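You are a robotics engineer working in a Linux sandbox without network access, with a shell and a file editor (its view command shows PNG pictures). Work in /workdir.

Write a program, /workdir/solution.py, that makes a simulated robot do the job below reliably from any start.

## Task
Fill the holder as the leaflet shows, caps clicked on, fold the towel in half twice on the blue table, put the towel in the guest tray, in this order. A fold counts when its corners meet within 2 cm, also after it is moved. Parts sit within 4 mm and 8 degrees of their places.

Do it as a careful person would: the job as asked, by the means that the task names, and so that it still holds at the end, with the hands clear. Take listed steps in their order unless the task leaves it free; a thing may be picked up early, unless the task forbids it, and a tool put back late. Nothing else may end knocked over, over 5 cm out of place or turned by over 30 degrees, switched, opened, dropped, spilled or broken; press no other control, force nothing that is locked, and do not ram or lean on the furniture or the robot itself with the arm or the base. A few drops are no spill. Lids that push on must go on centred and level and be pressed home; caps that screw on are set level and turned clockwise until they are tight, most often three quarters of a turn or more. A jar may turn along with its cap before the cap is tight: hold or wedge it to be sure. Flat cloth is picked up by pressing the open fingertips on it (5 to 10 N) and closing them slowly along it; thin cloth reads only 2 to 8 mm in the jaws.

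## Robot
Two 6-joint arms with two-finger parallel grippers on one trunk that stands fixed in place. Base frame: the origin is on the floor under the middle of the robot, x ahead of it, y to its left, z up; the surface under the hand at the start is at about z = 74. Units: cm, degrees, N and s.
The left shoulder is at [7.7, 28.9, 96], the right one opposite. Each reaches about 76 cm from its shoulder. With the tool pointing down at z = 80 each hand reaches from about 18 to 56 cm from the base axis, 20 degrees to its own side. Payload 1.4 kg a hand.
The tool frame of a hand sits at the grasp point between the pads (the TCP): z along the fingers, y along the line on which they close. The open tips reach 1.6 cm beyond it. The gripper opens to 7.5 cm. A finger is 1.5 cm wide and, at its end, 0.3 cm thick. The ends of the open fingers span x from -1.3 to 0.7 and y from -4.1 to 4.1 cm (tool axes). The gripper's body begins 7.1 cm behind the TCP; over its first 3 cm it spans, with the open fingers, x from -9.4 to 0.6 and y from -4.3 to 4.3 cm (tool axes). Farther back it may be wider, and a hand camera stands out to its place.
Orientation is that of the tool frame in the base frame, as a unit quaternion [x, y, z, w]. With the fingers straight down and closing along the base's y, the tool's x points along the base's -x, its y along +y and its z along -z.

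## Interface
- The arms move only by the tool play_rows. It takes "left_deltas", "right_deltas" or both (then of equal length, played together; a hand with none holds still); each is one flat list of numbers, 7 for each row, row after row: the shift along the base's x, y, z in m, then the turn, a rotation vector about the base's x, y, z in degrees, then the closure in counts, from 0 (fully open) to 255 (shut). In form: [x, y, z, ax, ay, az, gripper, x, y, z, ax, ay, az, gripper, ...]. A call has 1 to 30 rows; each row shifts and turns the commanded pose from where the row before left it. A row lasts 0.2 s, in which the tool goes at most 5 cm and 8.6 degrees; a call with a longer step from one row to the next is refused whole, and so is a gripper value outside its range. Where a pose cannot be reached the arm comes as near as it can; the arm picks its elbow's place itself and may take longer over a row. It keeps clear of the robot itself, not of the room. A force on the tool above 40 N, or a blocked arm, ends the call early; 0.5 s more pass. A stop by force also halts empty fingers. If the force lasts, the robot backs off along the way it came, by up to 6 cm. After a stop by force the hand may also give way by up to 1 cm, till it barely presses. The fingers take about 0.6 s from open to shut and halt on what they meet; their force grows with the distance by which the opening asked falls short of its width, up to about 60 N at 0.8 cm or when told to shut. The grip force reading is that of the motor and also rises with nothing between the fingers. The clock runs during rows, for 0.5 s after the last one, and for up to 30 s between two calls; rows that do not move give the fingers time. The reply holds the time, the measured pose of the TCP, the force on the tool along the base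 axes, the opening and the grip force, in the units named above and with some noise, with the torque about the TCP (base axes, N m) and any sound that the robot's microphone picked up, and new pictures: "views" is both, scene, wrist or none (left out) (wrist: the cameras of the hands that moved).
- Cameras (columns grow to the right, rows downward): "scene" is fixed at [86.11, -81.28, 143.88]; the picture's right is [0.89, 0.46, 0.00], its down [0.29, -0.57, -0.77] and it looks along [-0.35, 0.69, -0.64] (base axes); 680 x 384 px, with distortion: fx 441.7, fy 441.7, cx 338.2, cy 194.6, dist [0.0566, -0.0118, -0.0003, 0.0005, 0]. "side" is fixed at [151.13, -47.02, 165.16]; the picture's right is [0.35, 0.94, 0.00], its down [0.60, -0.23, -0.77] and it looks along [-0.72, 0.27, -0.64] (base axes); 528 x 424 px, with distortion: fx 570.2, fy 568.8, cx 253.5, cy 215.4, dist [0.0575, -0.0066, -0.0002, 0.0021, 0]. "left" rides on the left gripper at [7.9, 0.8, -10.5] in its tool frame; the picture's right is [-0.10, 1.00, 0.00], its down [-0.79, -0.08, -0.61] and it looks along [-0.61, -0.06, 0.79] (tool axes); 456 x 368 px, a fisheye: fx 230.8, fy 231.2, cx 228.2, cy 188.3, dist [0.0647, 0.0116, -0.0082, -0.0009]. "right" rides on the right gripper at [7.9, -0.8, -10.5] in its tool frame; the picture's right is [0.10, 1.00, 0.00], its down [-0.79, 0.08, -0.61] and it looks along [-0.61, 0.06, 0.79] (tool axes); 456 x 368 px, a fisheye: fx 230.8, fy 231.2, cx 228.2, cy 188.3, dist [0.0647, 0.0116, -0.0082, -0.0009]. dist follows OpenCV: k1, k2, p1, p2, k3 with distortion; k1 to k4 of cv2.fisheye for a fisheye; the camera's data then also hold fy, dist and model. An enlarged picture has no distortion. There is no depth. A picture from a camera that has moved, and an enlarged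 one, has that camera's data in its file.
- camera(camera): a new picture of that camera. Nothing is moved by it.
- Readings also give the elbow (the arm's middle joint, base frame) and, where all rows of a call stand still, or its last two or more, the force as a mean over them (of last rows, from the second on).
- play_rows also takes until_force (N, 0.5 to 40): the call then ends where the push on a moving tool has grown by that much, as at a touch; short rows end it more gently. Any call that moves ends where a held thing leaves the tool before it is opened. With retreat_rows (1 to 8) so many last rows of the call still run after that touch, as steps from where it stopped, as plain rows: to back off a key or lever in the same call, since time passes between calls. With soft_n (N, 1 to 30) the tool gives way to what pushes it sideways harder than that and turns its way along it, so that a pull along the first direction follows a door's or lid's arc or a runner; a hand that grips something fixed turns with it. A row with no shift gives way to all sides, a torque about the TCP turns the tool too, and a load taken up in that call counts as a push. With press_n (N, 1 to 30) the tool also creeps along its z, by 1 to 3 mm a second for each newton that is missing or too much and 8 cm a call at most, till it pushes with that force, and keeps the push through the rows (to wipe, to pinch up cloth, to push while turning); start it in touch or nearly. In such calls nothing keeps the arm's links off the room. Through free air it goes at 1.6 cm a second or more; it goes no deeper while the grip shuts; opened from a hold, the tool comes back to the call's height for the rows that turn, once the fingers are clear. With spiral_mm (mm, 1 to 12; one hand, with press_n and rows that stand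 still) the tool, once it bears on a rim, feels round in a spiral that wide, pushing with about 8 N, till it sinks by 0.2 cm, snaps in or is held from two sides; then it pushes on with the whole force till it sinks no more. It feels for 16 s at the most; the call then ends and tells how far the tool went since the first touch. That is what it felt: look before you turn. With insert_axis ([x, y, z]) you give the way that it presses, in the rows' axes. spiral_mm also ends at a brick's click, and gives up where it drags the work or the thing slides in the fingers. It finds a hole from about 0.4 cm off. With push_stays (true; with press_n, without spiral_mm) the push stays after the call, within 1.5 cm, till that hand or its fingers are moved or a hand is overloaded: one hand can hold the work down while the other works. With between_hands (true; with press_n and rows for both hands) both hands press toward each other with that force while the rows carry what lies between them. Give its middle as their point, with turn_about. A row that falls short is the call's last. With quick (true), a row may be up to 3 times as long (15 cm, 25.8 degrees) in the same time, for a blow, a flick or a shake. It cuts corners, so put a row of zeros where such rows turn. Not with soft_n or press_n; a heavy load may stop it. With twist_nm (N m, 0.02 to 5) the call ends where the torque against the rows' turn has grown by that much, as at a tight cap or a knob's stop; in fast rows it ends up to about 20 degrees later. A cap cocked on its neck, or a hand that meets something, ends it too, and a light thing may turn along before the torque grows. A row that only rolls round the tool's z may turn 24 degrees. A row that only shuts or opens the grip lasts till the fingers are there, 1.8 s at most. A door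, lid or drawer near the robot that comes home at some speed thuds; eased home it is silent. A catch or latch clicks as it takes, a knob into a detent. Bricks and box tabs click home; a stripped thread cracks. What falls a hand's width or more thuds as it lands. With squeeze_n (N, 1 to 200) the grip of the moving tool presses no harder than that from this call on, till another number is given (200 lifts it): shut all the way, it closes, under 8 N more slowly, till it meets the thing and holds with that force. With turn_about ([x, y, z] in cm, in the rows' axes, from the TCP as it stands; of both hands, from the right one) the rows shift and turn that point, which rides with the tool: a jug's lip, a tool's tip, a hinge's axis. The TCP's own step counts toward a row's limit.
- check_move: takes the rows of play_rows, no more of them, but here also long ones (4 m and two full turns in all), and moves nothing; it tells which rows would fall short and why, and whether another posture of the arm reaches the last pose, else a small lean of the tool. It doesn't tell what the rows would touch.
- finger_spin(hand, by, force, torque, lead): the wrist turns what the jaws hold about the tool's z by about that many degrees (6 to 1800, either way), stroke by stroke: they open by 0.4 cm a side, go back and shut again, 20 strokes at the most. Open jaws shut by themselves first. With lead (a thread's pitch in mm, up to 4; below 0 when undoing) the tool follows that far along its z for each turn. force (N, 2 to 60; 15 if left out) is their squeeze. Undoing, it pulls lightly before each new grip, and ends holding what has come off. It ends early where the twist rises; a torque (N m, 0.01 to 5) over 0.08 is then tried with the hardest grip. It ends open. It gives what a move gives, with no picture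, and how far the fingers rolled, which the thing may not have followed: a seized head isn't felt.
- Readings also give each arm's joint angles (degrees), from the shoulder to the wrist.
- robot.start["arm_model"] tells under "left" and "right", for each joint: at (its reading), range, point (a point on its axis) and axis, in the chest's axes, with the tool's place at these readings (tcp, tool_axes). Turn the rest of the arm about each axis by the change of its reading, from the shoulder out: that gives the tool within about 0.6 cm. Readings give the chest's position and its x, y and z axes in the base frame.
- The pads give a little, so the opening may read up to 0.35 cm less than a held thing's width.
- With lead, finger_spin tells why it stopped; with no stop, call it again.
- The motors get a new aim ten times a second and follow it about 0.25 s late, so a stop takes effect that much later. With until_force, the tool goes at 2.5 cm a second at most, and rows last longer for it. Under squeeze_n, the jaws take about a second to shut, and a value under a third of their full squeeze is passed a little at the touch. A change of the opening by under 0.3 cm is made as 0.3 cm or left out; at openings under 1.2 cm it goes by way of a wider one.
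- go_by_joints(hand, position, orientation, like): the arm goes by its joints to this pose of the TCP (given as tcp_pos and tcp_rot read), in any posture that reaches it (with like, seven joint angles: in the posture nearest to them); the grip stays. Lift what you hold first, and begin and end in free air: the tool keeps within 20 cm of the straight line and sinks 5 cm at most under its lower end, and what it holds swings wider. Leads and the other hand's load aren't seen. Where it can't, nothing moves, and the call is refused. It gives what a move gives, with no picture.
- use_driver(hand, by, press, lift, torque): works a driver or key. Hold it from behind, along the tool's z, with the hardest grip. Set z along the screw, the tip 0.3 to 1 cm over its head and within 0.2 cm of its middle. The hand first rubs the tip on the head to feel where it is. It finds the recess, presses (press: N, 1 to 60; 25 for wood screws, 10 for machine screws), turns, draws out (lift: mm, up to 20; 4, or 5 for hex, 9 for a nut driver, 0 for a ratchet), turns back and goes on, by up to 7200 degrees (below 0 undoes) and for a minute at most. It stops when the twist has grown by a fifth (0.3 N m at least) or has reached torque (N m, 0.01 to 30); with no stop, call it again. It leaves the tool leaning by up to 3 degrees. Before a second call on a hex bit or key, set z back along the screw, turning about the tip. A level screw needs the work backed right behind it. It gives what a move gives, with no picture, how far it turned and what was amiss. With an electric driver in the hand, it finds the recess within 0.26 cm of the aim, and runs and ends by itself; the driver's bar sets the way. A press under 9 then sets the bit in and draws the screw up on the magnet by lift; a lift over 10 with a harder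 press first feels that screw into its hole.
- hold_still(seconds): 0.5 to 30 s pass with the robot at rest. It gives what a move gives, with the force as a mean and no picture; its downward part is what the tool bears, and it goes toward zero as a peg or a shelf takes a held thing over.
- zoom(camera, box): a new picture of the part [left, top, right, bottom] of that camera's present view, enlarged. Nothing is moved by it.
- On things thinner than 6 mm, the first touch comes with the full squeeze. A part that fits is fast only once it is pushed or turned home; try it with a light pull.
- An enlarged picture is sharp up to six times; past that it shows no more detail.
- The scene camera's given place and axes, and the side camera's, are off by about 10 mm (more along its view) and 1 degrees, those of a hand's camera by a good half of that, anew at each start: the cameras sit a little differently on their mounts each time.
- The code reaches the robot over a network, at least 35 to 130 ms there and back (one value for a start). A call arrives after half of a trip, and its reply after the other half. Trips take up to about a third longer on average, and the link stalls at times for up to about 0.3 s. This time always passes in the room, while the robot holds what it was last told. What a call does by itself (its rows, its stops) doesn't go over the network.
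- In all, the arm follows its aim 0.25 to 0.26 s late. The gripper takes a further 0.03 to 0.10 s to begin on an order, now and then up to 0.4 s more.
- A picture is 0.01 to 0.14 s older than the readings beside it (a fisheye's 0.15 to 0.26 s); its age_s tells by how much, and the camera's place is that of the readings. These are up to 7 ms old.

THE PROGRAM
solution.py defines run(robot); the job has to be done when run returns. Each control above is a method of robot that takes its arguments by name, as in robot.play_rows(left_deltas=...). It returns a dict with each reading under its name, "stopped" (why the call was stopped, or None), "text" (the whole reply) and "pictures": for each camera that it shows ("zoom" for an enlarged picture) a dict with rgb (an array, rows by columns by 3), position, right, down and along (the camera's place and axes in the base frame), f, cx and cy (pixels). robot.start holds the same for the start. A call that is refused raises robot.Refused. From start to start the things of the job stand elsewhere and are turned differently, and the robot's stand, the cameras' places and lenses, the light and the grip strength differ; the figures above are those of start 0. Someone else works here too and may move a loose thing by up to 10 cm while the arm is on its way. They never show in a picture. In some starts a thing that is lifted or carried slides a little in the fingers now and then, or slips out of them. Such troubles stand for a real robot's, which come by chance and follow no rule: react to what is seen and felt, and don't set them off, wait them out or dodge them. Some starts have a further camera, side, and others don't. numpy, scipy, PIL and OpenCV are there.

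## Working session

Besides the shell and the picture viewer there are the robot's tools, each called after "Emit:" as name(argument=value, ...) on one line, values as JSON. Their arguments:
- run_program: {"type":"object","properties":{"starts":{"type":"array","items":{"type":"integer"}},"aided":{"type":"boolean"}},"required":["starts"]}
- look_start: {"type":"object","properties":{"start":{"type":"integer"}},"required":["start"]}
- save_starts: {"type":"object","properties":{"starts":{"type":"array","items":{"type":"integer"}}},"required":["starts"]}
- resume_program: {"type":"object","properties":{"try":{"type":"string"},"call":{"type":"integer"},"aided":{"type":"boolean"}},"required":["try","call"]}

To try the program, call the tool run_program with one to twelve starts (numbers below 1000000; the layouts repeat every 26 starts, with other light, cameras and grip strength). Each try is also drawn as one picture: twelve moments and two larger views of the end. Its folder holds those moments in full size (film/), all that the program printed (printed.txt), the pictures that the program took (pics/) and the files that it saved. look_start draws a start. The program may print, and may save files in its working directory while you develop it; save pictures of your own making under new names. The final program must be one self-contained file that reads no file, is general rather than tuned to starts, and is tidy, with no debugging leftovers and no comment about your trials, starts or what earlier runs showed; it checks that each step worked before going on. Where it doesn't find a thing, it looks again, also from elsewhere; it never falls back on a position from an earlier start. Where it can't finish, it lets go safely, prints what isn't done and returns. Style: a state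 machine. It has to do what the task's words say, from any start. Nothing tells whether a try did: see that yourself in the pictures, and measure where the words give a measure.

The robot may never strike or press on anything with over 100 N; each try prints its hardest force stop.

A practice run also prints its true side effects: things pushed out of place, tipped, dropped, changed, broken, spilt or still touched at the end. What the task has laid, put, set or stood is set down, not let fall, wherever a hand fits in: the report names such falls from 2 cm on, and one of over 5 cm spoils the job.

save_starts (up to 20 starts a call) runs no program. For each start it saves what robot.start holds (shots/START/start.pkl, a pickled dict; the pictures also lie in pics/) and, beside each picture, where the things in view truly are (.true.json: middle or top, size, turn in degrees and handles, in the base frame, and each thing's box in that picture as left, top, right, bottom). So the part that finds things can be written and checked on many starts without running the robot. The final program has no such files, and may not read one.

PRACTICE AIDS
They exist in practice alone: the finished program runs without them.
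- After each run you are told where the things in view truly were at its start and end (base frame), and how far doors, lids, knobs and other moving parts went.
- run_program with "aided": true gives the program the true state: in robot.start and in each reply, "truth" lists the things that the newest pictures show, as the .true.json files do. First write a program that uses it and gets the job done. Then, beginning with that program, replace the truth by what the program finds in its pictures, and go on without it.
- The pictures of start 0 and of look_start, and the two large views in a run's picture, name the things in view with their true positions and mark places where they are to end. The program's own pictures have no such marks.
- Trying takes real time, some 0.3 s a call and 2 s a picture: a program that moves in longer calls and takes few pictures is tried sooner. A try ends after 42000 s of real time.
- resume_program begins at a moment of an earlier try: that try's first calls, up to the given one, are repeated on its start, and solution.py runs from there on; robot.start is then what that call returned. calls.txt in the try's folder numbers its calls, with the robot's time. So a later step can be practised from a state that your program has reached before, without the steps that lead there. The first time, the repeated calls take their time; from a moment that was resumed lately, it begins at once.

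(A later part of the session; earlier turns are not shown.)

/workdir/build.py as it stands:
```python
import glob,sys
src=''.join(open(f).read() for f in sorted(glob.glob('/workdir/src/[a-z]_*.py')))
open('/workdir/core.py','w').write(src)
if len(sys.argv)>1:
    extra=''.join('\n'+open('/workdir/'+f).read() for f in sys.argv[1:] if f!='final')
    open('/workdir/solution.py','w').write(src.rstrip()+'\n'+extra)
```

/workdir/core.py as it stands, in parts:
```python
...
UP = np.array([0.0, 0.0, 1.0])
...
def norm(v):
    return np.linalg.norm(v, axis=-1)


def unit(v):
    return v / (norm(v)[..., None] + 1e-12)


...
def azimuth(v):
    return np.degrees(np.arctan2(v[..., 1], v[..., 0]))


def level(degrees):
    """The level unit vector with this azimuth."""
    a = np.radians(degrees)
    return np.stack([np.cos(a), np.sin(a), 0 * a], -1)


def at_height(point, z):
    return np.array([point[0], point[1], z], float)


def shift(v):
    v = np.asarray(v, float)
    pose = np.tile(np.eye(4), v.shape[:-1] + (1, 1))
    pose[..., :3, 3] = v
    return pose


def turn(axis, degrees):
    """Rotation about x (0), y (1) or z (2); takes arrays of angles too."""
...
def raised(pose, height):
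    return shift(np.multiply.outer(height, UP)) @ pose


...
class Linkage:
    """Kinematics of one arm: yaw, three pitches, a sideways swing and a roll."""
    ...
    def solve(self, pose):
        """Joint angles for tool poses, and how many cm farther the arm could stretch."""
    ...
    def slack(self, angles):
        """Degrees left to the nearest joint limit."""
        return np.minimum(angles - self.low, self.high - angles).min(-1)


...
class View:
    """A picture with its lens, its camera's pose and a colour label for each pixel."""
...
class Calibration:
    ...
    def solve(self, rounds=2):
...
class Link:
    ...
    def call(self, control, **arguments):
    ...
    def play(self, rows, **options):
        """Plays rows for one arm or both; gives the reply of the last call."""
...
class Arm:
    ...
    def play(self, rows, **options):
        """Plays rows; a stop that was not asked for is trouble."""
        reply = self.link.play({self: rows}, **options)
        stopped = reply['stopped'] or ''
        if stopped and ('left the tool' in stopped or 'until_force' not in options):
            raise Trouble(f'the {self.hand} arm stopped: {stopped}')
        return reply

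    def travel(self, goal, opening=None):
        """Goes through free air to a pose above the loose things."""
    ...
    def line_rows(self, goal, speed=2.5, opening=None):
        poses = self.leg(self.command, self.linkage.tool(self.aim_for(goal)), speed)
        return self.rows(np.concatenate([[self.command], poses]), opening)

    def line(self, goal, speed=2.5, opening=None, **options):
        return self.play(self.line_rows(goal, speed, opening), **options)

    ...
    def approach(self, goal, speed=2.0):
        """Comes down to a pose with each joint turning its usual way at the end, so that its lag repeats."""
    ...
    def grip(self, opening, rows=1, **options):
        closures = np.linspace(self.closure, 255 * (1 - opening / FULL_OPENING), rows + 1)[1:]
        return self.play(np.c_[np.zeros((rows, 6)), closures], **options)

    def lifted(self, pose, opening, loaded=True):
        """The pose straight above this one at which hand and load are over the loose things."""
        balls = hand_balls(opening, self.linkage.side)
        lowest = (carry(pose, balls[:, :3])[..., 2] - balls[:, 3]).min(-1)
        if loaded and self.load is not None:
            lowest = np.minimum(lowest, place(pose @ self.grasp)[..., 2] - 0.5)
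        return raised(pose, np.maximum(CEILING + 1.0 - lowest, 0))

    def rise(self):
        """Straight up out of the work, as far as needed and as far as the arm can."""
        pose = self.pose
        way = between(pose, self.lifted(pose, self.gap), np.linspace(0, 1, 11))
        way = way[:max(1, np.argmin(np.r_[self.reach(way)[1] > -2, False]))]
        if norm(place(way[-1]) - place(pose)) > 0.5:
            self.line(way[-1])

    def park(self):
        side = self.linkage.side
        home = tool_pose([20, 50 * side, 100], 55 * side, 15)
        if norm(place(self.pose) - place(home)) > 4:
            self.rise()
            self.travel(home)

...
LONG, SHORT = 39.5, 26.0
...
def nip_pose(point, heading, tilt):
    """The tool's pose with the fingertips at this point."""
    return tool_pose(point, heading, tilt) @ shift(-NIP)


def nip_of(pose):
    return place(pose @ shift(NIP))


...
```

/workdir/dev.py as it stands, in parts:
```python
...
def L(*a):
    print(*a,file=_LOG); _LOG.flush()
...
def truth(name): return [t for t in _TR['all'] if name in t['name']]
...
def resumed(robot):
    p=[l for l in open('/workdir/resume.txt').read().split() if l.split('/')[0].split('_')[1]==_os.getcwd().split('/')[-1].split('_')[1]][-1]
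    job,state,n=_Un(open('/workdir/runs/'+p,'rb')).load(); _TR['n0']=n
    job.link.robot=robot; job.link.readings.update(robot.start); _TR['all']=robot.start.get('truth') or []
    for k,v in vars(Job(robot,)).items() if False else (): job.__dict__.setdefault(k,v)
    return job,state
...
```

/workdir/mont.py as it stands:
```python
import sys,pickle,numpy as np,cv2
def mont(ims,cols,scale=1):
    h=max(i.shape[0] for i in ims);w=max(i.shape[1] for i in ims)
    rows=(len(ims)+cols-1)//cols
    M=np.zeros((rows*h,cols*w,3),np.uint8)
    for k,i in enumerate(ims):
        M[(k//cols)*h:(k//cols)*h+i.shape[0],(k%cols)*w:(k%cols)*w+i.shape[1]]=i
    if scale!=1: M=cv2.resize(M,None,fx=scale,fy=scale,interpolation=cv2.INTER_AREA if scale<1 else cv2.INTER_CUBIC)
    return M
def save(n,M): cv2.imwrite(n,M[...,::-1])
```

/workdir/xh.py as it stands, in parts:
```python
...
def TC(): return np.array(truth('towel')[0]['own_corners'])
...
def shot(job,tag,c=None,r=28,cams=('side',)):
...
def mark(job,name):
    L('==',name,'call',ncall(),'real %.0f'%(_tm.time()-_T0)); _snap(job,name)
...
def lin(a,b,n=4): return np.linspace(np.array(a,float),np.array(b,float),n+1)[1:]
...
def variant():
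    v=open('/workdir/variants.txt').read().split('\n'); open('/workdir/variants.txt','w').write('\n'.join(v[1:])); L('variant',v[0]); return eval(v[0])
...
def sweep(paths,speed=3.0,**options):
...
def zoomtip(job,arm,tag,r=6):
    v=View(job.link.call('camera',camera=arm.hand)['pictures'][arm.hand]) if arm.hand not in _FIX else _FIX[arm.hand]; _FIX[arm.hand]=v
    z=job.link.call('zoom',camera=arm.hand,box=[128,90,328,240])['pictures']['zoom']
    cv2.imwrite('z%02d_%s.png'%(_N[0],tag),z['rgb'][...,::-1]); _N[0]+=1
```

```bash
cd /workdir && for r in 037 038 039 040; do echo == $r; for d in runs/${r}_*; do echo $d; grep -a "#" $d/log.txt | cut -c1-190; done; done; ls -d runs/03[5-9]* runs/04*
```

```text
== 037
runs/037_start29
  # slid [[40.1, 24.1, 75.4], [38.7, -13.2, 75.2], [37.5, -12.4, 74.4], [40.8, 25.3, 74.5]] open 0.51 top 75.7 d [37.3, 1.6, 37.8, 1.7, 36.6, 38.6]
  # slid [[40.7, 24.9, 75.3], [38.7, -13.2, 75.2], [37.5, -12.4, 74.4], [41.4, 26.0, 74.4]] open 0.51 top 75.7 d [38.2, 1.6, 38.6, 1.6, 37.4, 39.3]
== 038
runs/038_start29
== 039
runs/039_start29
  # in [[41.0, 24.0, 76.9], [38.7, -13.2, 75.2], [37.5, -12.4, 74.4], [43.7, 23.1, 74.4]] open 0.5 top 76.9 d [37.3, 1.6, 36.0, 3.8, 36.7, 36.7]
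  # shut [[41.1, 23.5, 76.6], [38.7, -13.2, 75.2], [37.5, -12.4, 74.4], [43.7, 22.8, 74.7]] open 0.5 top 76.6 d [36.8, 1.6, 35.7, 3.3, 36.1, 36.3]
  # shut [[41.1, 23.5, 76.6], [38.7, -13.2, 75.2], [37.5, -12.4, 74.4], [43.7, 22.8, 74.7]] open 0.5 top 76.6 d [36.8, 1.6, 35.7, 3.3, 36.1, 36.3]
  # hauled [[43.4, 39.4, 77.5], [38.7, 1.2, 75.2], [37.6, 1.9, 74.4], [45.6, 38.8, 75.3]] open 0.51 top 77.5 d [38.6, 1.5, 37.8, 3.2, 38.1, 38.2]
  # apex [[39.1, 20.2, 89.7], [38.7, 1.2, 75.2], [37.6, 1.8, 74.4], [42.5, 20.2, 89.3]] open 0.33 top 91.4 d [23.9, 1.5, 24.2, 3.4, 24.0, 24.0]
  # down [[36.3, 1.0, 76.0], [39.1, 1.3, 74.5], [38.0, 1.9, 74.2], [39.4, 1.6, 75.7]] open 0.25 top 78.5 d [3.2, 1.3, 2.1, 3.2, 2.6, 1.3]
  # open [[36.1, 1.0, 75.8], [39.2, 1.3, 74.7], [38.1, 1.9, 74.2], [39.7, 1.6, 76.4]] open 0.26 top 78.5 d [3.3, 1.3, 2.7, 3.7, 2.7, 1.8]
  # out [[35.7, 0.4, 74.6], [38.7, 1.4, 74.9], [37.5, 2.0, 74.3], [37.7, -0.1, 76.7]] open 0.26 top 78.6 d [3.2, 1.5, 3.2, 2.9, 2.4, 2.5]
  # free [[35.7, 0.4, 74.6], [38.7, 1.4, 74.9], [37.5, 2.0, 74.3], [37.7, -0.1, 76.7]] open 0.26 top 78.6 d [3.2, 1.5, 3.2, 2.9, 2.4, 2.5]
  # in [[37.5, 3.6, 74.7], [40.1, 4.8, 75.6], [39.1, 4.3, 75.4], [39.3, 2.9, 76.9]] open 0.24 top 79.5 d [3.0, 1.1, 2.1, 2.9, 1.9, 2.4]
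  # shut [[37.3, 4.1, 74.3], [40.0, 4.5, 75.3], [38.8, 4.8, 74.9], [37.9, 3.5, 77.8]] open 0.25 top 78.2 d [2.9, 1.3, 3.3, 3.6, 1.8, 3.4]
  # stack [[37.3, 4.1, 74.3], [40.0, 4.5, 75.3], [38.8, 4.8, 74.9], [37.9, 3.5, 77.8]] open 0.25 top 78.2 d [2.9, 1.3, 3.3, 3.6, 1.8, 3.4]
  # up [[40.4, 13.4, 94.1], [42.5, 14.5, 95.9], [41.2, 14.7, 95.5], [40.5, 13.9, 98.7]] open 0.12 top 98.7 d [3.0, 1.4, 3.4, 4.6, 2.1, 3.5]
  # over [[48.4, -35.9, 93.6], [50.5, -35.0, 95.5], [49.4, -34.6, 95.0], [48.3, -35.2, 98.2]] open 0.11 top 98.2 d [3.0, 1.3, 3.4, 4.7, 2.2, 3.5]
  # tray [[42.5, -48.1, 75.0], [44.5, -47.2, 77.0], [43.5, -46.5, 76.4], [42.4, -47.3, 79.8]] open 0.23 top 79.8 d [3.0, 1.4, 3.7, 4.9, 2.3, 3.5]
  # open [[41.7, -47.3, 76.0], [44.2, -46.5, 77.8], [43.2, -45.7, 77.0], [41.9, -47.0, 79.4]] open 0.23 top 80.6 d [3.2, 1.5, 3.0, 3.4, 2.4, 2.8]
== 040
runs/040_start29
  # shut [[40.0, 20.7, 75.3], [38.5, -11.6, 75.2], [37.5, -10.8, 74.4], [40.6, 22.1, 74.5]] open 0.45 top 77.7 d [32.3, 1.5, 33.0, 1.7, 31.6, 33.8]
  # up [[30.2, 9.7, 79.5], [31.4, 6.0, 75.9], [30.9, 6.3, 74.3], [31.7, 8.2, 76.4]] open 0.08 top 96.6 d [5.3, 1.7, 2.9, 3.8, 6.3, 2.3]
  ## up along [ 2.1 -1.5 -1.3  0.7] across [ 1.1 -0.5  0.  -0.6] z [79.5 75.9 74.3 76.4] spread 3.9
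  # touch [[41.8, -4.4, 74.3], [46.7, -7.2, 76.5], [48.1, -7.7, 74.3], [46.2, -5.9, 74.3]] open 0.18 top 88.6 d [6.1, 2.7, 2.6, 4.6, 7.1, 2.6]
  # laid [[40.0, -2.7, 74.3], [44.6, -4.8, 75.6], [46.6, -5.9, 74.3], [44.4, -4.0, 74.3]] open 0.29 top 77.0 d [5.2, 2.6, 2.9, 4.6, 7.3, 1.5]
  ## laid along [-4.1  0.8  3.1  0.2] across [-0.9  0.   0.3  0.6] z [74.3 75.6 74.3 74.3] spread 7.3
  # open [[40.0, -2.7, 74.3], [44.6, -4.9, 75.6], [46.6, -6.0, 74.3], [44.4, -4.0, 74.3]] open 0.29 top 76.9 d [5.3, 2.6, 3.0, 4.6, 7.4, 1.6]
  # out [[40.0, -2.7, 74.3], [44.6, -4.9, 75.6], [46.6, -6.0, 74.3], [44.4, -4.0, 74.3]] open 0.29 top 76.9 d [5.3, 2.6, 3.0, 4.6, 7.4, 1.6]
  # free [[40.0, -2.7, 74.3], [44.6, -4.9, 75.6], [46.6, -6.0, 74.3], [44.4, -4.0, 74.3]] open 0.3 top 76.9 d [5.3, 2.6, 3.0, 4.6, 7.4, 1.6]
  ## free along [-4.2  0.9  3.1  0.2] across [-0.8 -0.   0.2  0.6] z [74.3 75.6 74.3 74.3] spread 7.4
runs/035_start29
runs/036_start29
runs/037_start29
runs/038_start29
runs/039_start29
runs/040_start29
runs/041_start29
```

```bash
cd /workdir && ls runs/037_start29 runs/036_start29 runs/039_start29 | head -80; tail -5 runs/037_start29/log.txt | cut -c1-200; cat vw.py
```

```text
runs/036_start29:
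calls.pkl
calls.txt
film
film.png
fp_c.pkl
log.txt
m_c.png
my
o00_hang_si.png
o01_half_si.png
o02_near_si.png
o03_down_si.png
o04_open_si.png
o05_free_si.png
pics
printed.txt
snap
solution.py
start.pkl

runs/037_start29:
calls.pkl
calls.txt
film
film.png
log.txt
my
pics
printed.txt
snap
solution.py
start.pkl

runs/039_start29:
calls.pkl
calls.txt
film
film.png
log.txt
my
o00_shut_si.png
o01_apex_si.png
o02_down_si.png
o03_free_si.png
o04_stack_si.png
o05_up_si.png
o06_over_si.png
o07_tray_si.png
pics
printed.txt
snap
solution.py
start.pkl
364 t601 slide>rise>line 5  l [43.11 22.45 84.57] F[ 1.4  0.  -0.4] gap 0.0/46.3 
365 camera left main>zoomin>look
366 zoom left [142, 28, 281, 167] _run_code>main>zoomin
  # slid [[40.7, 24.9, 75.3], [38.7, -13.2, 75.2], [37.5, -12.4, 74.4], [41.4, 26.0, 74.4]] open 0.51 top 75.7 d [38.2, 1.6, 38.6, 1.6, 37.4, 39.3]
== neat call 366 real 137
import sys,glob
from mont import *
cols=int(sys.argv[1]); sc=float(sys.argv[2]); f=[x for a in sys.argv[3:] for x in sorted(glob.glob(a))]
ims=[]
for x in f:
    i=cv2.imread(x)[...,::-1].copy(); cv2.putText(i,x.split('/')[-1][:-4],(3,16),0,.55,(255,255,0),2); ims.append(i)
save('v/a.png',mont(ims,cols,sc)); print(len(f))
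```

```bash
cd /workdir && python vw.py 3 0.8 'runs/036_start29/o0[2-5]*' 'runs/039_start29/o0[23]*'
```

```text
6
```

View /workdir/v/a.png

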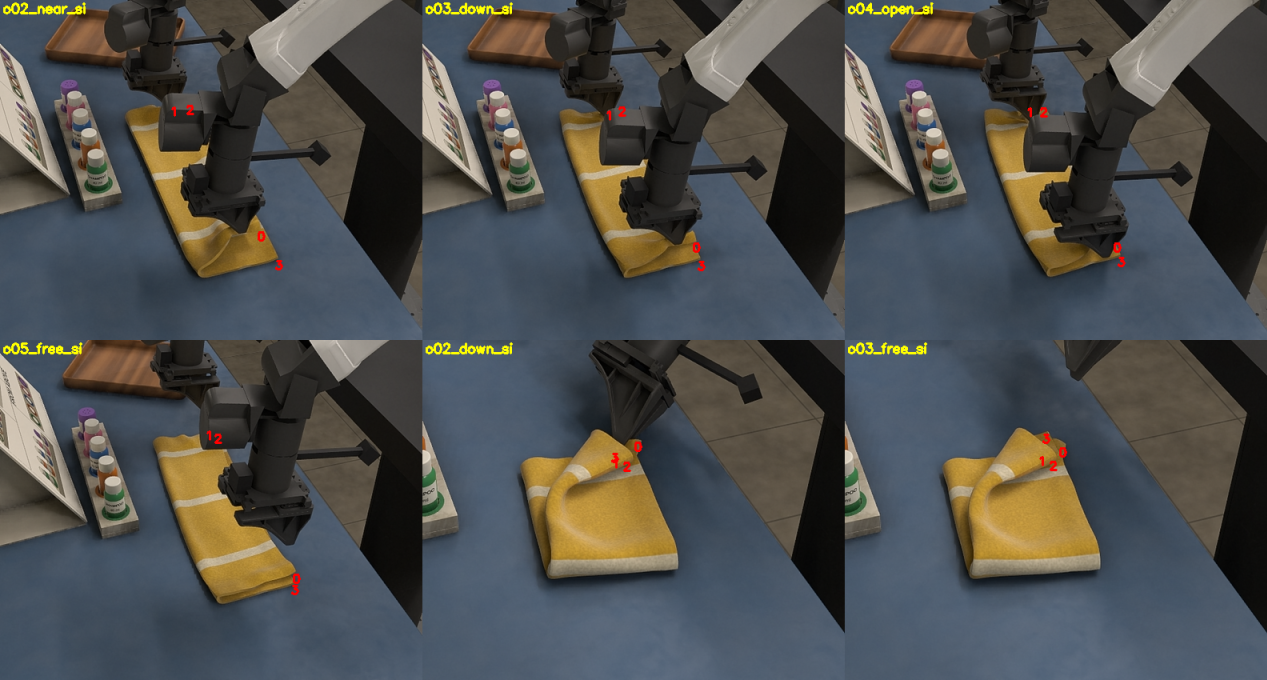

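```bash
cd /workdir && cat >> xh.py <<'EOF'
def strip():
    """end middles, along unit (from end 1-2 to end 0-3), across unit (toward the spine)"""
    c=TC(); a,b=(c[1]+c[2])/2,(c[0]+c[3])/2; e=unit((b-a)*(1,1,0)); n=np.cross(e,UP); n=n*np.sign(n@(np.array(truth('towel')[0]['centre'])-a))
    return a,b,e,n
def rel(tag,e,n,o):
    c=TC()-o; L('  ##',tag,'along',(c@e).round(1),'across',(c@n).round(1),'z',TC()[:,2],'spread %.1f'%max(norm((a-b)[:2]) for a in c for b in c))
def pinch_at(arm,p,h,t,op,press,z=75.2,drift=(0,0,0),rows=10):
    pose=nip_pose(at_height(p,z),h,t)
    arm.travel(arm.lifted(pose,op),op); arm.approach(raised(pose,1.5)); arm.line(raised(pose,-0.1),0.7)
    P=dict(press_n=press,insert_axis=[0,0,-1]); arm.grip(op,3,squeeze_n=200,**P)
    arm.link.play({arm:np.c_[np.tile(np.r_[np.array(drift)/100/rows,0,0,0],(rows,1)),np.linspace(arm.closure,255,rows+1)[1:]]},**P)
    arm.link.play({arm:np.c_[np.zeros((2,6)),[255,255]]}); L('   gap',arm.gap,'nip',nip_of(arm.pose)-p)
EOF
cat > x1.py <<'EOF'
def main(robot):
    job,state=resumed(robot); sc=job.scene; Lf,Rt=job.arms
    Rt.park(); arm=Lf
    dist,op,press,mid=variant()
    a,b,e,n=strip(); o=a.copy(); rel('start',e,n,o); h=azimuth(n)
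    p=b-dist*e+mid*n
    pinch_at(arm,p,h,15,op,press,drift=-e*op/2); rel('pinched',e,n,o); shot(job,'pinched',r=20)
    a,_,_,_=strip(); p=nip_of(arm.pose); q=at_height(a+(dist+op/2)*e+mid*n,76.6); R=norm((p-q)[:2])/2
    t=np.linspace(0,np.pi,11)[1:]; pts=p+np.outer((1-np.cos(t))/2,q-p)+np.outer(np.sin(t),UP)*0.8*R
    poses=nip_pose(pts,h+0*t,np.linspace(15,30,10))
    sweep({arm:poses[:5]}); rel('apex',e,n,o); shot(job,'apex',r=20)
    sweep({arm:poses[5:]},2); rel('down',e,n,o); shot(job,'down',r=20)
    arm.grip(3,5); rel('open',e,n,o); shot(job,'open',r=20)
    arm.line(shift(-3*e+3*UP)@arm.pose,1); arm.rise(); rel('free',e,n,o); arm.park(); shot(job,'free',r=20)
    mark(job,'folded')
EOF
printf '(4.5,6,10,6.5)\n' > variants.txt; python build.py dev.py xh.py x1.py; python mock.py 037_start29 366 2>&1 | tail -3; grep -a "slack\|Error\|Trouble" runs/mock_start29/log.txt; printf '(4.5,6,10,6.5)\n' > variants.txt
```

```text
    slack left [38. 37. 34. 31. 28.]
    slack left [25. 22. 21. 21. 23.]
```

Emit:
resume_program(try="037_start29", call=366, aided=true)

```text
start 29: the program ran to its end; ended at 635 s after 20 calls; force stops 0; side effects: none; picture: runs/042_start29/film.png
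truly, at the start (base frame, cm): mini shampoo bottle middle [51.7, 18.0, 77.6], turned 176.0 degrees; mini hair oil bottle middle [76.4, 18.5, 77.6], turned 27.0 degrees; mini body wash bottle middle [32.2, 11.8, 77.6], turned 161.0 degrees; mini lotion bottle middle [62.8, 14.0, 77.6], turned -108.0 degrees; talc shaker middle [52.3, 7.5, 77.3], turned 70.0 degrees; bottle cap middle [45.7, 26.6, 74.8], turned -64.0 degrees; bottle cap middle [54.1, 23.5, 74.8], turned 90.0 degrees; bottle cap middle [52.6, 38.8, 74.8], turned -158.0 degrees; bottle cap middle [46.7, 10.9, 74.8], turned 67.0 degrees; towel middle [46.9, -14.5, 76.3], its own corners [[43.2, -5.2, 74.3], [43.0, -18.4, 74.3], [44.2, -27.9, 74.3], [49.9, -3.7, 74.3]], 26% lying open; blue table top [64.0, -7.0, 74.0], turned -90.0 degrees; tray top [48.1, -42.3, 74.5], turned -119.0 degrees; guest tray middle [48.1, -42.3, 75.4], turned -119.0 degrees; bottle holder middle [62.5, -7.0, 75.2], turned -90.0 degrees
truly, at the end (base frame, cm): mini shampoo bottle middle [62.5, 4.3, 78.4], turned 166.0 degrees; mini hair oil bottle middle [62.4, -1.3, 78.4], turned 36.0 degrees; mini body wash bottle middle [62.6, -7.1, 78.4], turned 132.0 degrees; mini lotion bottle middle [62.6, -12.6, 78.4], turned -145.0 degrees; talc shaker middle [62.6, -18.2, 78.1], turned 58.0 degrees; bottle cap middle [62.6, -7.1, 81.9], turned -93.0 degrees; bottle cap middle [62.4, -1.3, 81.9], turned 69.0 degrees; bottle cap middle [62.5, 4.3, 81.9], turned 166.0 degrees; bottle cap middle [62.6, -12.6, 81.9], turned 39.0 degrees; towel middle [45.1, -6.4, 75.4], its own corners [[37.3, -9.6, 78.3], [38.8, -16.3, 75.2], [37.6, -15.6, 74.4], [39.1, -4.8, 77.1]], 25% lying open; blue table top [64.0, -7.0, 74.0], turned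 -90.0 degrees; tray top [48.1, -42.3, 74.5], turned -119.0 degrees; guest tray middle [48.1, -42.3, 75.4], turned -119.0 degrees
```

```bash
cd /workdir && r=$(ls -d runs/0* | tail -1); grep -a "##\|gap [0-9.]* nip\|Trouble\|Error" $r/log.txt; python vw.py 3 0.8 "$r/o*"
```

```text
  ## start along [37.8 -0.4  0.4 38.9] across [-0.3  0.6 -0.6  0.3] z [75.3 75.2 74.4 74.4] spread 39.3
   gap 0.87 nip [ 0.95 -1.74 -0.59]
  ## pinched along [34.5  0.5  1.1 35.5] across [ 1.2  0.7 -0.5  1.6] z [75.2 75.2 74.4 74.5] spread 35.1
  ## apex along [21.3  0.4  1.1 21.6] across [-0.   0.7 -0.5  0.5] z [80.7 75.2 74.4 79.1] spread 21.3
  ## down along [10.1 -0.   0.7 11.4] across [ 0.8  1.1 -0.1  1.2] z [78.3 75.2 74.4 77.5] spread 11.4
  ## open along [ 8.9  0.1  0.6 11.4] across [0.8 1.5 0.4 1.3] z [78.8 75.2 74.4 77.5] spread 11.3
  ## free along [ 3.1 -3.4 -2.8  8.1] across [-1.   1.  -0.3  0.4] z [78.3 75.2 74.4 77.1] spread 11.5
5
```

View /workdir/v/a.png

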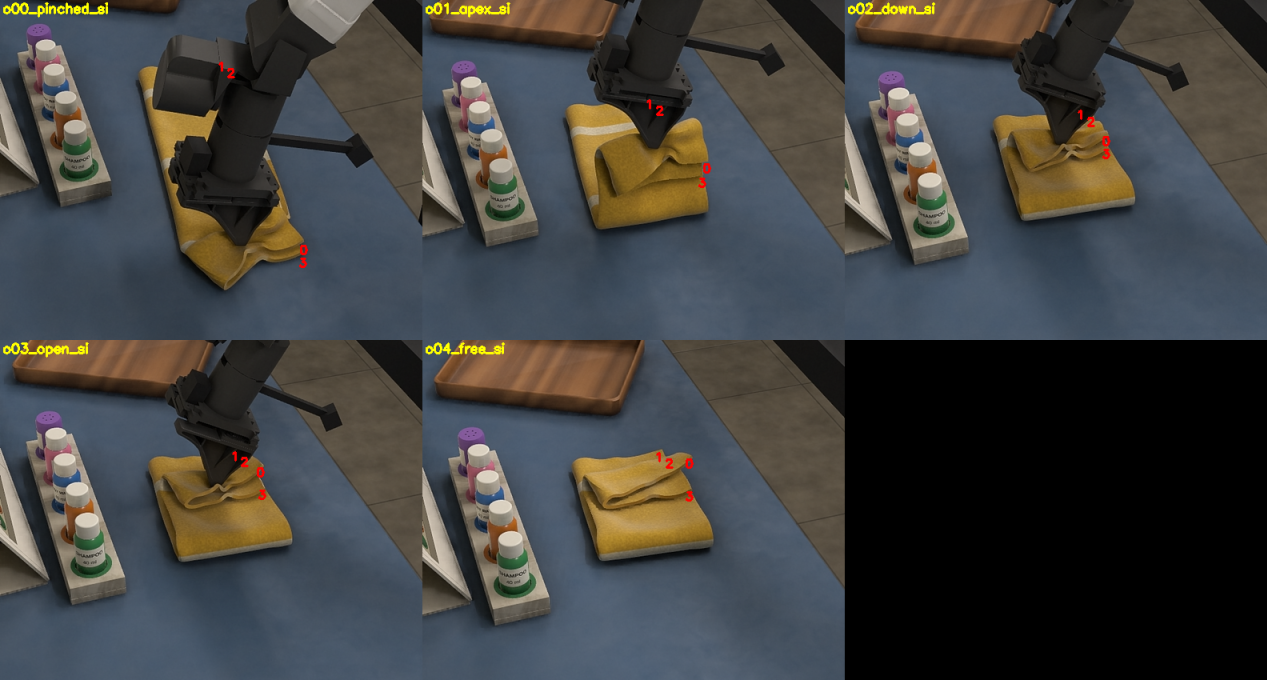

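```bash
cd /workdir && cat > q2.py <<'EOF'
exec(open('core.py').read())
lk=Linkage('left')
print('min tilt with slack>4 / max tilt; rows z, cols r')
for z in (76,95,100,104,108,112,116,120):
    row=[]
    for r in (15,20,25,30,35,40,45,50,55,60,65):
        t=np.arange(-30,86,2.5); a,s=lk.solve(nip_pose(np.tile([6+r,30,z],(len(t),1)),0*t,t)); ok=(lk.slack(a)>4)&(s>0.7)
        row.append('%3d..%2d'%(t[ok].min(),t[ok].max()) if ok.any() else '   -   ')
    print(z,*row)
EOF
python q2.py
cat > x1.py <<'EOF'
def main(robot):
    job,state=resumed(robot); sc=job.scene; Lf,Rt=job.arms
    Rt.park(); arm=Lf
    dist,op,press,mid,tilt,lead=variant()
    a,b,e,n=strip(); o=a.copy(); rel('start',e,n,o); h=azimuth(n)
    p=b-dist*e+mid*n
    pinch_at(arm,p,h,tilt,op,press,drift=-e*op/2); rel('pinched',e,n,o)
    a,_,_,_=strip(); p=nip_of(arm.pose); H=LONG-dist-op/2
    P=lambda pts:nip_pose(np.array(pts),h+0*np.array(pts)[:,0],tilt+0*np.array(pts)[:,0])
    top=at_height(p-8*e,74+H+2)
    sweep({arm:P(np.r_[lin(p,p-2*e+10*UP,2),lin(p-2*e+10*UP,top,4)])},4); arm.link.call('hold_still',seconds=1.0); rel('hang',e,n,o); shot(job,'hang',r=26)
    d=np.array([0,1,2.5,5,9,13,17,20.]); pts=top-np.outer(d+2,UP)-np.outer(d+lead*(1-np.exp(-d/2)),e)
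    sweep({arm:P(pts[:4])},2.5); rel('touch',e,n,o); shot(job,'touch',r=26)
    sweep({arm:P(pts[4:])},3); rel('half',e,n,o); shot(job,'half',r=22)
    c=TC(); end=(c[1]+c[2])/2; p=nip_of(arm.pose); q=at_height(end-(dist+op/2)*e+mid*n,76.4)
    t=np.linspace(0,np.pi/2,6)[1:]; pts=p+np.outer(np.sin(t),(q-p)*(1,1,0))+np.outer(1-np.cos(t),(q-p)*(0,0,1))
    sweep({arm:P(pts)},2); rel('down',e,n,o); shot(job,'down',r=20)
    rows=arm.line_rows(shift(e*op/2)@arm.pose,0.5); rows[:,6]=np.linspace(255,255*(1-op/7.5),len(rows)+1)[1:]; arm.play(rows); rel('open',e,n,o); shot(job,'open',r=20)
    arm.rise(); rel('free',e,n,o); arm.park(); shot(job,'free',r=20)
    mark(job,'folded')
EOF
V='(4.5,6,10,6.5,30,4)'; echo $V > variants.txt; python build.py dev.py xh.py x1.py; python mock.py 037_start29 366 2>&1 | tail -3; grep -a "slack\|Error\|Trouble" runs/mock_start29/log.txt; echo $V > variants.txt
cat > sh1 <<'EOF'
#!/bin/bash
cd /workdir; r=$(ls -d runs/0* | tail -1); grep -a "##\|gap [0-9.]* nip\|Trouble\|Error\|variant\|TRIAL" $r/log.txt | cut -c1-200; python vw.py ${1:-3} ${2:-0.8} "$r/${3:-o*}"
EOF
chmod +x sh1
```

```text
min tilt with slack>4 / max tilt; rows z, cols r
76 -30..20 -30..27 -30..40 -30..52 -25..60 -17..65  -5..70   5..75  17..80  27..85  40..85
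95 -17..55 -15..65 -12..72  -7..75  -2..82   2..85  10..85  20..85  30..85  40..85  50..85
100   5..62   0..70   0..85   2..85   7..85  10..85  17..85  25..85  35..85  45..85  55..85
104  20..65  12..77  10..85  12..85  15..85  17..85  22..85  30..85  40..85  50..85  57..85
108  30..65  25..82  20..85  20..85  22..85  25..85  30..85  37..85  45..85  55..85  62..85
112  40..65  32..85  30..85  27..85  30..85  32..85  37..85  45..85  52..85  60..85  67..85
116  47..65  42..85  37..85  37..85  37..85  40..85  45..85  50..85  57..85  65..85  75..85
120  55..65  50..85  45..85  45..85  45..85  47..85  52..85  57..85  65..85  72..85  80..85
<run_path>.Trouble: the left arm cannot reach that pose
    slack left [56. 50. 40. 29. 17.  3.]
    slack left [8. 7. 7. 7.]
    slack left [ 7.  5.  2. -2.]
    raise Trouble(f'the {self.hand} arm cannot reach that pose')
<run_path>.Trouble: the left arm cannot reach that pose
```

```bash
cd /workdir && sed -i 's/top=at_height(p-8\*e,74+H+2)/top=np.array([43,33,74+H+2])/' x1.py && V='(4.5,6,10,6.5,30,4)'; echo $V > variants.txt; python build.py dev.py xh.py x1.py; python mock.py 037_start29 366 2>&1 | tail -3; grep -a "slack\|Error\|Trouble" runs/mock_start29/log.txt; echo $V > variants.txt
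```

```text
<run_path>.Trouble: the left arm cannot reach that pose
    slack left [56. 50. 48. 42. 32. 17.]
    slack left [22. 25. 29. 35.]
    slack left [43. 50. 53. 53.]
    raise Trouble(f'the {self.hand} arm cannot reach that pose')
<run_path>.Trouble: the left arm cannot reach that pose
```

Emit:
resume_program(try="037_start29", call=366, aided=true)

```text
start 29: the program ran to its end; ended at 633 s after 22 calls; force stops 0; side effects: none; picture: runs/043_start29/film.png
truly, at the start (base frame, cm): mini shampoo bottle middle [51.7, 18.0, 77.6], turned 176.0 degrees; mini hair oil bottle middle [76.4, 18.5, 77.6], turned 27.0 degrees; mini body wash bottle middle [32.2, 11.8, 77.6], turned 161.0 degrees; mini lotion bottle middle [62.8, 14.0, 77.6], turned -108.0 degrees; talc shaker middle [52.3, 7.5, 77.3], turned 70.0 degrees; bottle cap middle [45.7, 26.6, 74.8], turned -64.0 degrees; bottle cap middle [54.1, 23.5, 74.8], turned 90.0 degrees; bottle cap middle [52.6, 38.8, 74.8], turned -158.0 degrees; bottle cap middle [46.7, 10.9, 74.8], turned 67.0 degrees; towel middle [46.9, -14.5, 76.3], its own corners [[43.2, -5.2, 74.3], [43.0, -18.4, 74.3], [44.2, -27.9, 74.3], [49.9, -3.7, 74.3]], 26% lying open; blue table top [64.0, -7.0, 74.0], turned -90.0 degrees; tray top [48.1, -42.3, 74.5], turned -119.0 degrees; guest tray middle [48.1, -42.3, 75.4], turned -119.0 degrees; bottle holder middle [62.5, -7.0, 75.2], turned -90.0 degrees
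truly, at the end (base frame, cm): mini shampoo bottle middle [62.5, 4.3, 78.4], turned 166.0 degrees; mini hair oil bottle middle [62.4, -1.3, 78.4], turned 36.0 degrees; mini body wash bottle middle [62.6, -7.1, 78.4], turned 132.0 degrees; mini lotion bottle middle [62.6, -12.6, 78.4], turned -145.0 degrees; talc shaker middle [62.6, -18.2, 78.1], turned 58.0 degrees; bottle cap middle [62.6, -7.1, 81.9], turned -93.0 degrees; bottle cap middle [62.4, -1.3, 81.9], turned 69.0 degrees; bottle cap middle [62.5, 4.3, 81.9], turned 166.0 degrees; bottle cap middle [62.6, -12.6, 81.9], turned 39.0 degrees; towel middle [37.3, 19.3, 75.5], its own corners [[29.0, 20.6, 74.7], [32.8, 26.6, 74.7], [32.2, 28.0, 74.3], [29.3, 14.3, 74.3]], 28% lying open; blue table top [64.0, -7.0, 74.0], turned -90.0 degrees; tray top [48.1, -42.3, 74.5], turned -119.0 degrees; guest tray middle [48.1, -42.3, 75.4], turned -119.0 degrees
```

```bash
cd /workdir && ./sh1
```

```text
variant (4.5,6,10,6.5,30,4)
  ## start along [37.8 -0.4  0.4 38.9] across [-0.3  0.6 -0.6  0.3] z [75.3 75.2 74.4 74.4] spread 39.3
   gap 0.75 nip [ 2.24 -2.33 -0.44]
  ## pinched along [32.7  0.3  1.  34.1] across [ 2.3  0.5 -0.7  2.5] z [75.4 75.2 74.4 74.4] spread 33.8
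  ## hang along [46.2 39.  40.1 45.5] across [-7.7 -8.  -8.8 -6.9] z [104.1  74.4  74.3 101.3] spread 7.3
  ## touch along [37.9 39.1 40.1 37.3] across [-7.5 -8.  -8.9 -6.8] z [97.  75.2 74.3 94.3] spread 3.6
  ## half along [22.9 38.8 40.1 22.9] across [-7.7 -8.2 -8.9 -7.3] z [82.1 74.8 74.3 79.9] spread 17.3
  ## down along [31.5 38.8 40.1 27.1] across [-10.2  -8.1  -8.9  -9.7] z [75.6 74.7 74.3 75. ] spread 13.0
  ## open along [31.3 38.7 40.1 26.1] across [-9.7 -8.1 -8.9 -9.3] z [75.6 74.6 74.3 75.2] spread 14.1
  ## free along [32.6 38.9 40.2 26.3] across [-11.6  -8.3  -9.  -10.9] z [74.7 74.7 74.3 74.3] spread 14.0
6
```

View /workdir/v/a.png

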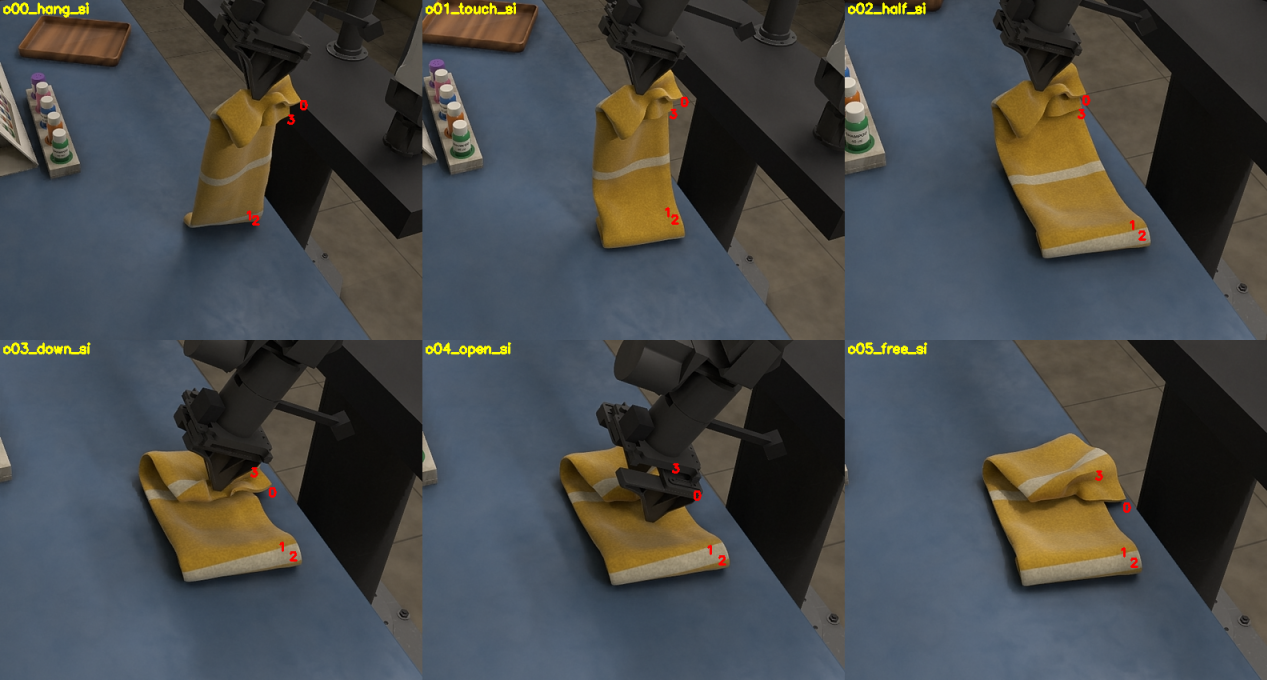

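```bash
cd /workdir && cat >> xh.py <<'EOF'
def tipped(p,h,t,lean,side,op):
    """inner face of the fingertip on `side` (+1: left of heading) at p; that finger is lower by lean"""
    return shift(p)@turn(2,h)@turn(0,-side*lean)@shift([0,-side*op/2,0])@nip_pose(np.zeros(3),0,t)
def edge_pinch(job,arm,edge,out,h,t,op,leans,press,clear=1.2,rows=10,see=False):
    side=np.sign(level(h+90)@out); p=at_height(edge+clear*out,74.0)
    P=lambda k:tipped(p-out*(op-0.8)*k,h,t,leans[0]+(leans[1]-leans[0])*k,side,op-(op-0.8)*k)
    if arm.pose[2,3]>81: arm.travel(arm.lifted(P(0),op),op)
    else: arm.line(raised(P(0),3),opening=op)
    arm.approach(raised(P(0),1.5)); arm.line(P(0),0.7)
    F=dict(press_n=press,insert_axis=[0,0,-1]); arm.grip(op,3,squeeze_n=200,**F)
    if see: zoomtip(job,arm,'set')
    R=arm.rows(np.array([P(k) for k in np.linspace(0,1,rows+1)])); R[:,2]=0; R[:,6]=np.linspace(arm.closure,255*(1-0.8/7.5),rows+1)[1:]
    arm.link.play({arm:R},**F); arm.link.play({arm:np.c_[np.zeros((2,6)),[255,255]]}); L('   gap',arm.gap,'nip',nip_of(arm.pose)-edge)
    if see: zoomtip(job,arm,'shut')
    return side
EOF
cat > x1.py <<'EOF'
def main(robot):
    job,state=resumed(robot); sc=job.scene; Lf,Rt=job.arms
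    Rt.park(); arm=Lf
    op,leans,press,mid,lean2=variant()
    a,b,e,n=strip(); o=a.copy(); rel('start',e,n,o); h=azimuth(n)
    side=edge_pinch(job,arm,b+mid*n,e,h,15,op,leans,press,see=True); rel('pinched',e,n,o); shot(job,'pinched',r=20)
    a,_,_,_=strip(); p=nip_of(arm.pose); hem=op-1.2; q=at_height(a+hem*e+mid*n,76.6); R=norm((p-q)[:2])/2
    t=np.linspace(0,np.pi,11)[1:]; pts=p+np.outer((1-np.cos(t))/2,q-p)+np.outer(np.sin(t),UP)*0.8*R
    poses=np.array([tipped(x,h,tl,ln,side,0) for x,tl,ln in zip(pts,np.linspace(15,35,10),np.linspace(leans[1],lean2,10))])
    sweep({arm:poses[:5]}); rel('apex',e,n,o); shot(job,'apex',r=20)
    sweep({arm:poses[5:]},2); rel('down',e,n,o); shot(job,'down',r=20); zoomtip(job,arm,'down')
    arm.grip(3,5); rel('open',e,n,o); shot(job,'open',r=20); zoomtip(job,arm,'open')
    arm.line(raised(arm.pose,4),1); arm.rise(); rel('free',e,n,o); arm.park(); shot(job,'free',r=20)
    mark(job,'folded')
EOF
V='(5,(14,22),6,6.5,5)'; echo $V > variants.txt; python build.py dev.py xh.py x1.py; python mock.py 037_start29 366 2>&1 | tail -3; grep -a "slack\|Error\|Trouble" runs/mock_start29/log.txt; echo $V > variants.txt
```

```text
KeyError: 'left'
KeyError: 'left'
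```

```bash
cd /workdir && python - <<'EOF'
s=open('xh.py').read()
i=s.index("    v=View(job.link.call('camera',camera=arm.hand)"); j=s.index("\n",i)
s=s[:i]+s[j+1:]
open('xh.py','w').write(s)
EOF
cat mock.py | head -50
V='(5,(14,22),6,6.5,5)'; echo $V > variants.txt; python build.py dev.py xh.py x1.py; python mock.py 037_start29 366 2>&1 | tail -3; grep -a "slack\|Error\|Trouble" runs/mock_start29/log.txt; echo $V > variants.txt
```

```text
"""kinematic dry run of solution.py from the snapshot in resume.txt:  python mock.py RUN CALL"""
import sys,os,pickle,runpy,numpy as np
run,n=sys.argv[1],int(sys.argv[2]); d='/workdir/runs/mock_'+run.split('_')[1]; os.makedirs(d,exist_ok=True)
C=pickle.load(open(f'/workdir/runs/{run}/calls.pkl','rb')); tr=[c[2]['truth'] for c in C if c[2].get('truth')][-1]
os.chdir(d); G=runpy.run_path('/workdir/solution.py'); G=G['run'].__globals__
class R:
    class Refused(Exception): pass
    start=dict(truth=tr,time_s=1)
def call(self,control,**k):
    r=self.readings; out=dict(stopped=None,text='',time_s=0,truth=tr)
    for h in G['HANDS']:
        if h+'_deltas' in k:
            P=G['shift'](r[h+'_tcp_pos']); P[:3,:3]=G['Rotation'].from_quat(r[h+'_tcp_rot']).as_matrix()
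            rows=np.reshape(k[h+'_deltas'],(-1,7))
            assert (np.linalg.norm(rows[:,:3],axis=1)<=.05).all() and (np.linalg.norm(rows[:,3:6],axis=1)<=8.6).all(),'row too long'
            for row in rows: P=G['stepped'](P,row[:6]*G['ROW_UNITS'])
            lk=G['Linkage'](h); a=lk.solve(P)[0]; s=lk.side
            r[h+'_joint angles']=[-s*a[0],a[1],0,a[2]+90,a[3]+90,s*a[4]+90,s*a[5]]
            r[h+'_tcp_pos']=P[:3,3]; r[h+'_tcp_rot']=G['Rotation'].from_matrix(P[:3,:3]).as_quat(); r[h+'_finger_gap']=max(.4,7.5*(1-rows[-1,6]/255))
    return {**r,**out,'pictures':{}}
G['_call']=call; G['Arm'].look=lambda s:None; G['shot']=lambda *a,**k:None; G['zoomin']=lambda *a:None; G['_snap']=lambda *a:None
G['run'](R())
KeyError: 'zoom'
KeyError: 'zoom'
```

```bash
cd /workdir && sed -i "s/G\['zoomin'\]=lambda \*a:None;/G['zoomin']=G['zoomtip']=lambda *a,**k:None;/" mock.py
cat > go1 <<'EOF'
#!/bin/bash
# ./go1 'variant' [run call]: build, dry run, leave the variant in place
cd /workdir; echo "$1" > variants.txt; python build.py dev.py xh.py x1.py; python mock.py ${2:-037_start29} ${3:-366} 2>&1 | tail -2; grep -a "slack" runs/mock_*/log.txt | cut -d: -f2 | tail -8; echo "$1" > variants.txt
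EOF
chmod +x go1; ./go1 '(5,(14,22),6,6.5,5)'
```

```text
    slack left [42. 42. 42. 40. 36.]
    slack left [32. 28. 25. 24. 25.]
```

Emit:
resume_program(try="037_start29", call=366, aided=true)

```text
start 29: the program ran to its end; ended at 635 s after 23 calls; force stops 0; side effects: none; picture: runs/044_start29/film.png
truly, at the start (base frame, cm): mini shampoo bottle middle [51.7, 18.0, 77.6], turned 176.0 degrees; mini hair oil bottle middle [76.4, 18.5, 77.6], turned 27.0 degrees; mini body wash bottle middle [32.2, 11.8, 77.6], turned 161.0 degrees; mini lotion bottle middle [62.8, 14.0, 77.6], turned -108.0 degrees; talc shaker middle [52.3, 7.5, 77.3], turned 70.0 degrees; bottle cap middle [45.7, 26.6, 74.8], turned -64.0 degrees; bottle cap middle [54.1, 23.5, 74.8], turned 90.0 degrees; bottle cap middle [52.6, 38.8, 74.8], turned -158.0 degrees; bottle cap middle [46.7, 10.9, 74.8], turned 67.0 degrees; towel middle [46.9, -14.5, 76.3], its own corners [[43.2, -5.2, 74.3], [43.0, -18.4, 74.3], [44.2, -27.9, 74.3], [49.9, -3.7, 74.3]], 26% lying open; blue table top [64.0, -7.0, 74.0], turned -90.0 degrees; tray top [48.1, -42.3, 74.5], turned -119.0 degrees; guest tray middle [48.1, -42.3, 75.4], turned -119.0 degrees; bottle holder middle [62.5, -7.0, 75.2], turned -90.0 degrees
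truly, at the end (base frame, cm): mini shampoo bottle middle [62.5, 4.3, 78.4], turned 166.0 degrees; mini hair oil bottle middle [62.4, -1.3, 78.4], turned 36.0 degrees; mini body wash bottle middle [62.6, -7.1, 78.4], turned 132.0 degrees; mini lotion bottle middle [62.6, -12.6, 78.4], turned -145.0 degrees; talc shaker middle [62.6, -18.2, 78.1], turned 58.0 degrees; bottle cap middle [62.6, -7.1, 81.9], turned -93.0 degrees; bottle cap middle [62.4, -1.3, 81.9], turned 69.0 degrees; bottle cap middle [62.5, 4.3, 81.9], turned 166.0 degrees; bottle cap middle [62.6, -12.6, 81.9], turned 39.0 degrees; towel middle [45.3, -3.8, 75.3], its own corners [[37.6, -12.4, 75.2], [39.0, -12.8, 75.2], [37.8, -12.1, 74.3], [37.9, -11.9, 76.0]], 26% lying open; blue table top [64.0, -7.0, 74.0], turned -90.0 degrees; tray top [48.1, -42.3, 74.5], turned -119.0 degrees; guest tray middle [48.1, -42.3, 75.4], turned -119.0 degrees
```

```bash
cd /workdir && ./sh1 3 0.75 '[oz]*.png'
```

```text
variant (5,(14,22),6,6.5,5)
  ## start along [37.8 -0.4  0.4 38.9] across [-0.3  0.6 -0.6  0.3] z [75.3 75.2 74.4 74.4] spread 39.3
   gap 0.63 nip [ 0.58 -3.3  -0.69]
  ## pinched along [38.1 -0.3  0.3 38.9] across [ 1.1  0.7 -0.5  2.8] z [75.8 75.2 74.4 74.9] spread 39.3
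  ## apex along [21.9 -0.3  0.3 23.4] across [-0.3  0.7 -0.5  2.9] z [87.1 75.2 74.4 84.6] spread 23.8
  ## down along [ 0.8 -0.4  0.2  6.1] across [-0.6  0.8 -0.4  1.9] z [77.1 75.3 74.4 78. ] spread 6.6
  ## open along [0.4 0.1 0.6 5.8] across [-0.2  1.2 -0.   1.5] z [75.7 75.3 74.3 78.5] spread 5.7
  ## free along [0.4 0.1 0.7 0.9] across [-0.5  0.9 -0.4 -0.3] z [75.2 75.2 74.3 76. ] spread 1.5
9
```

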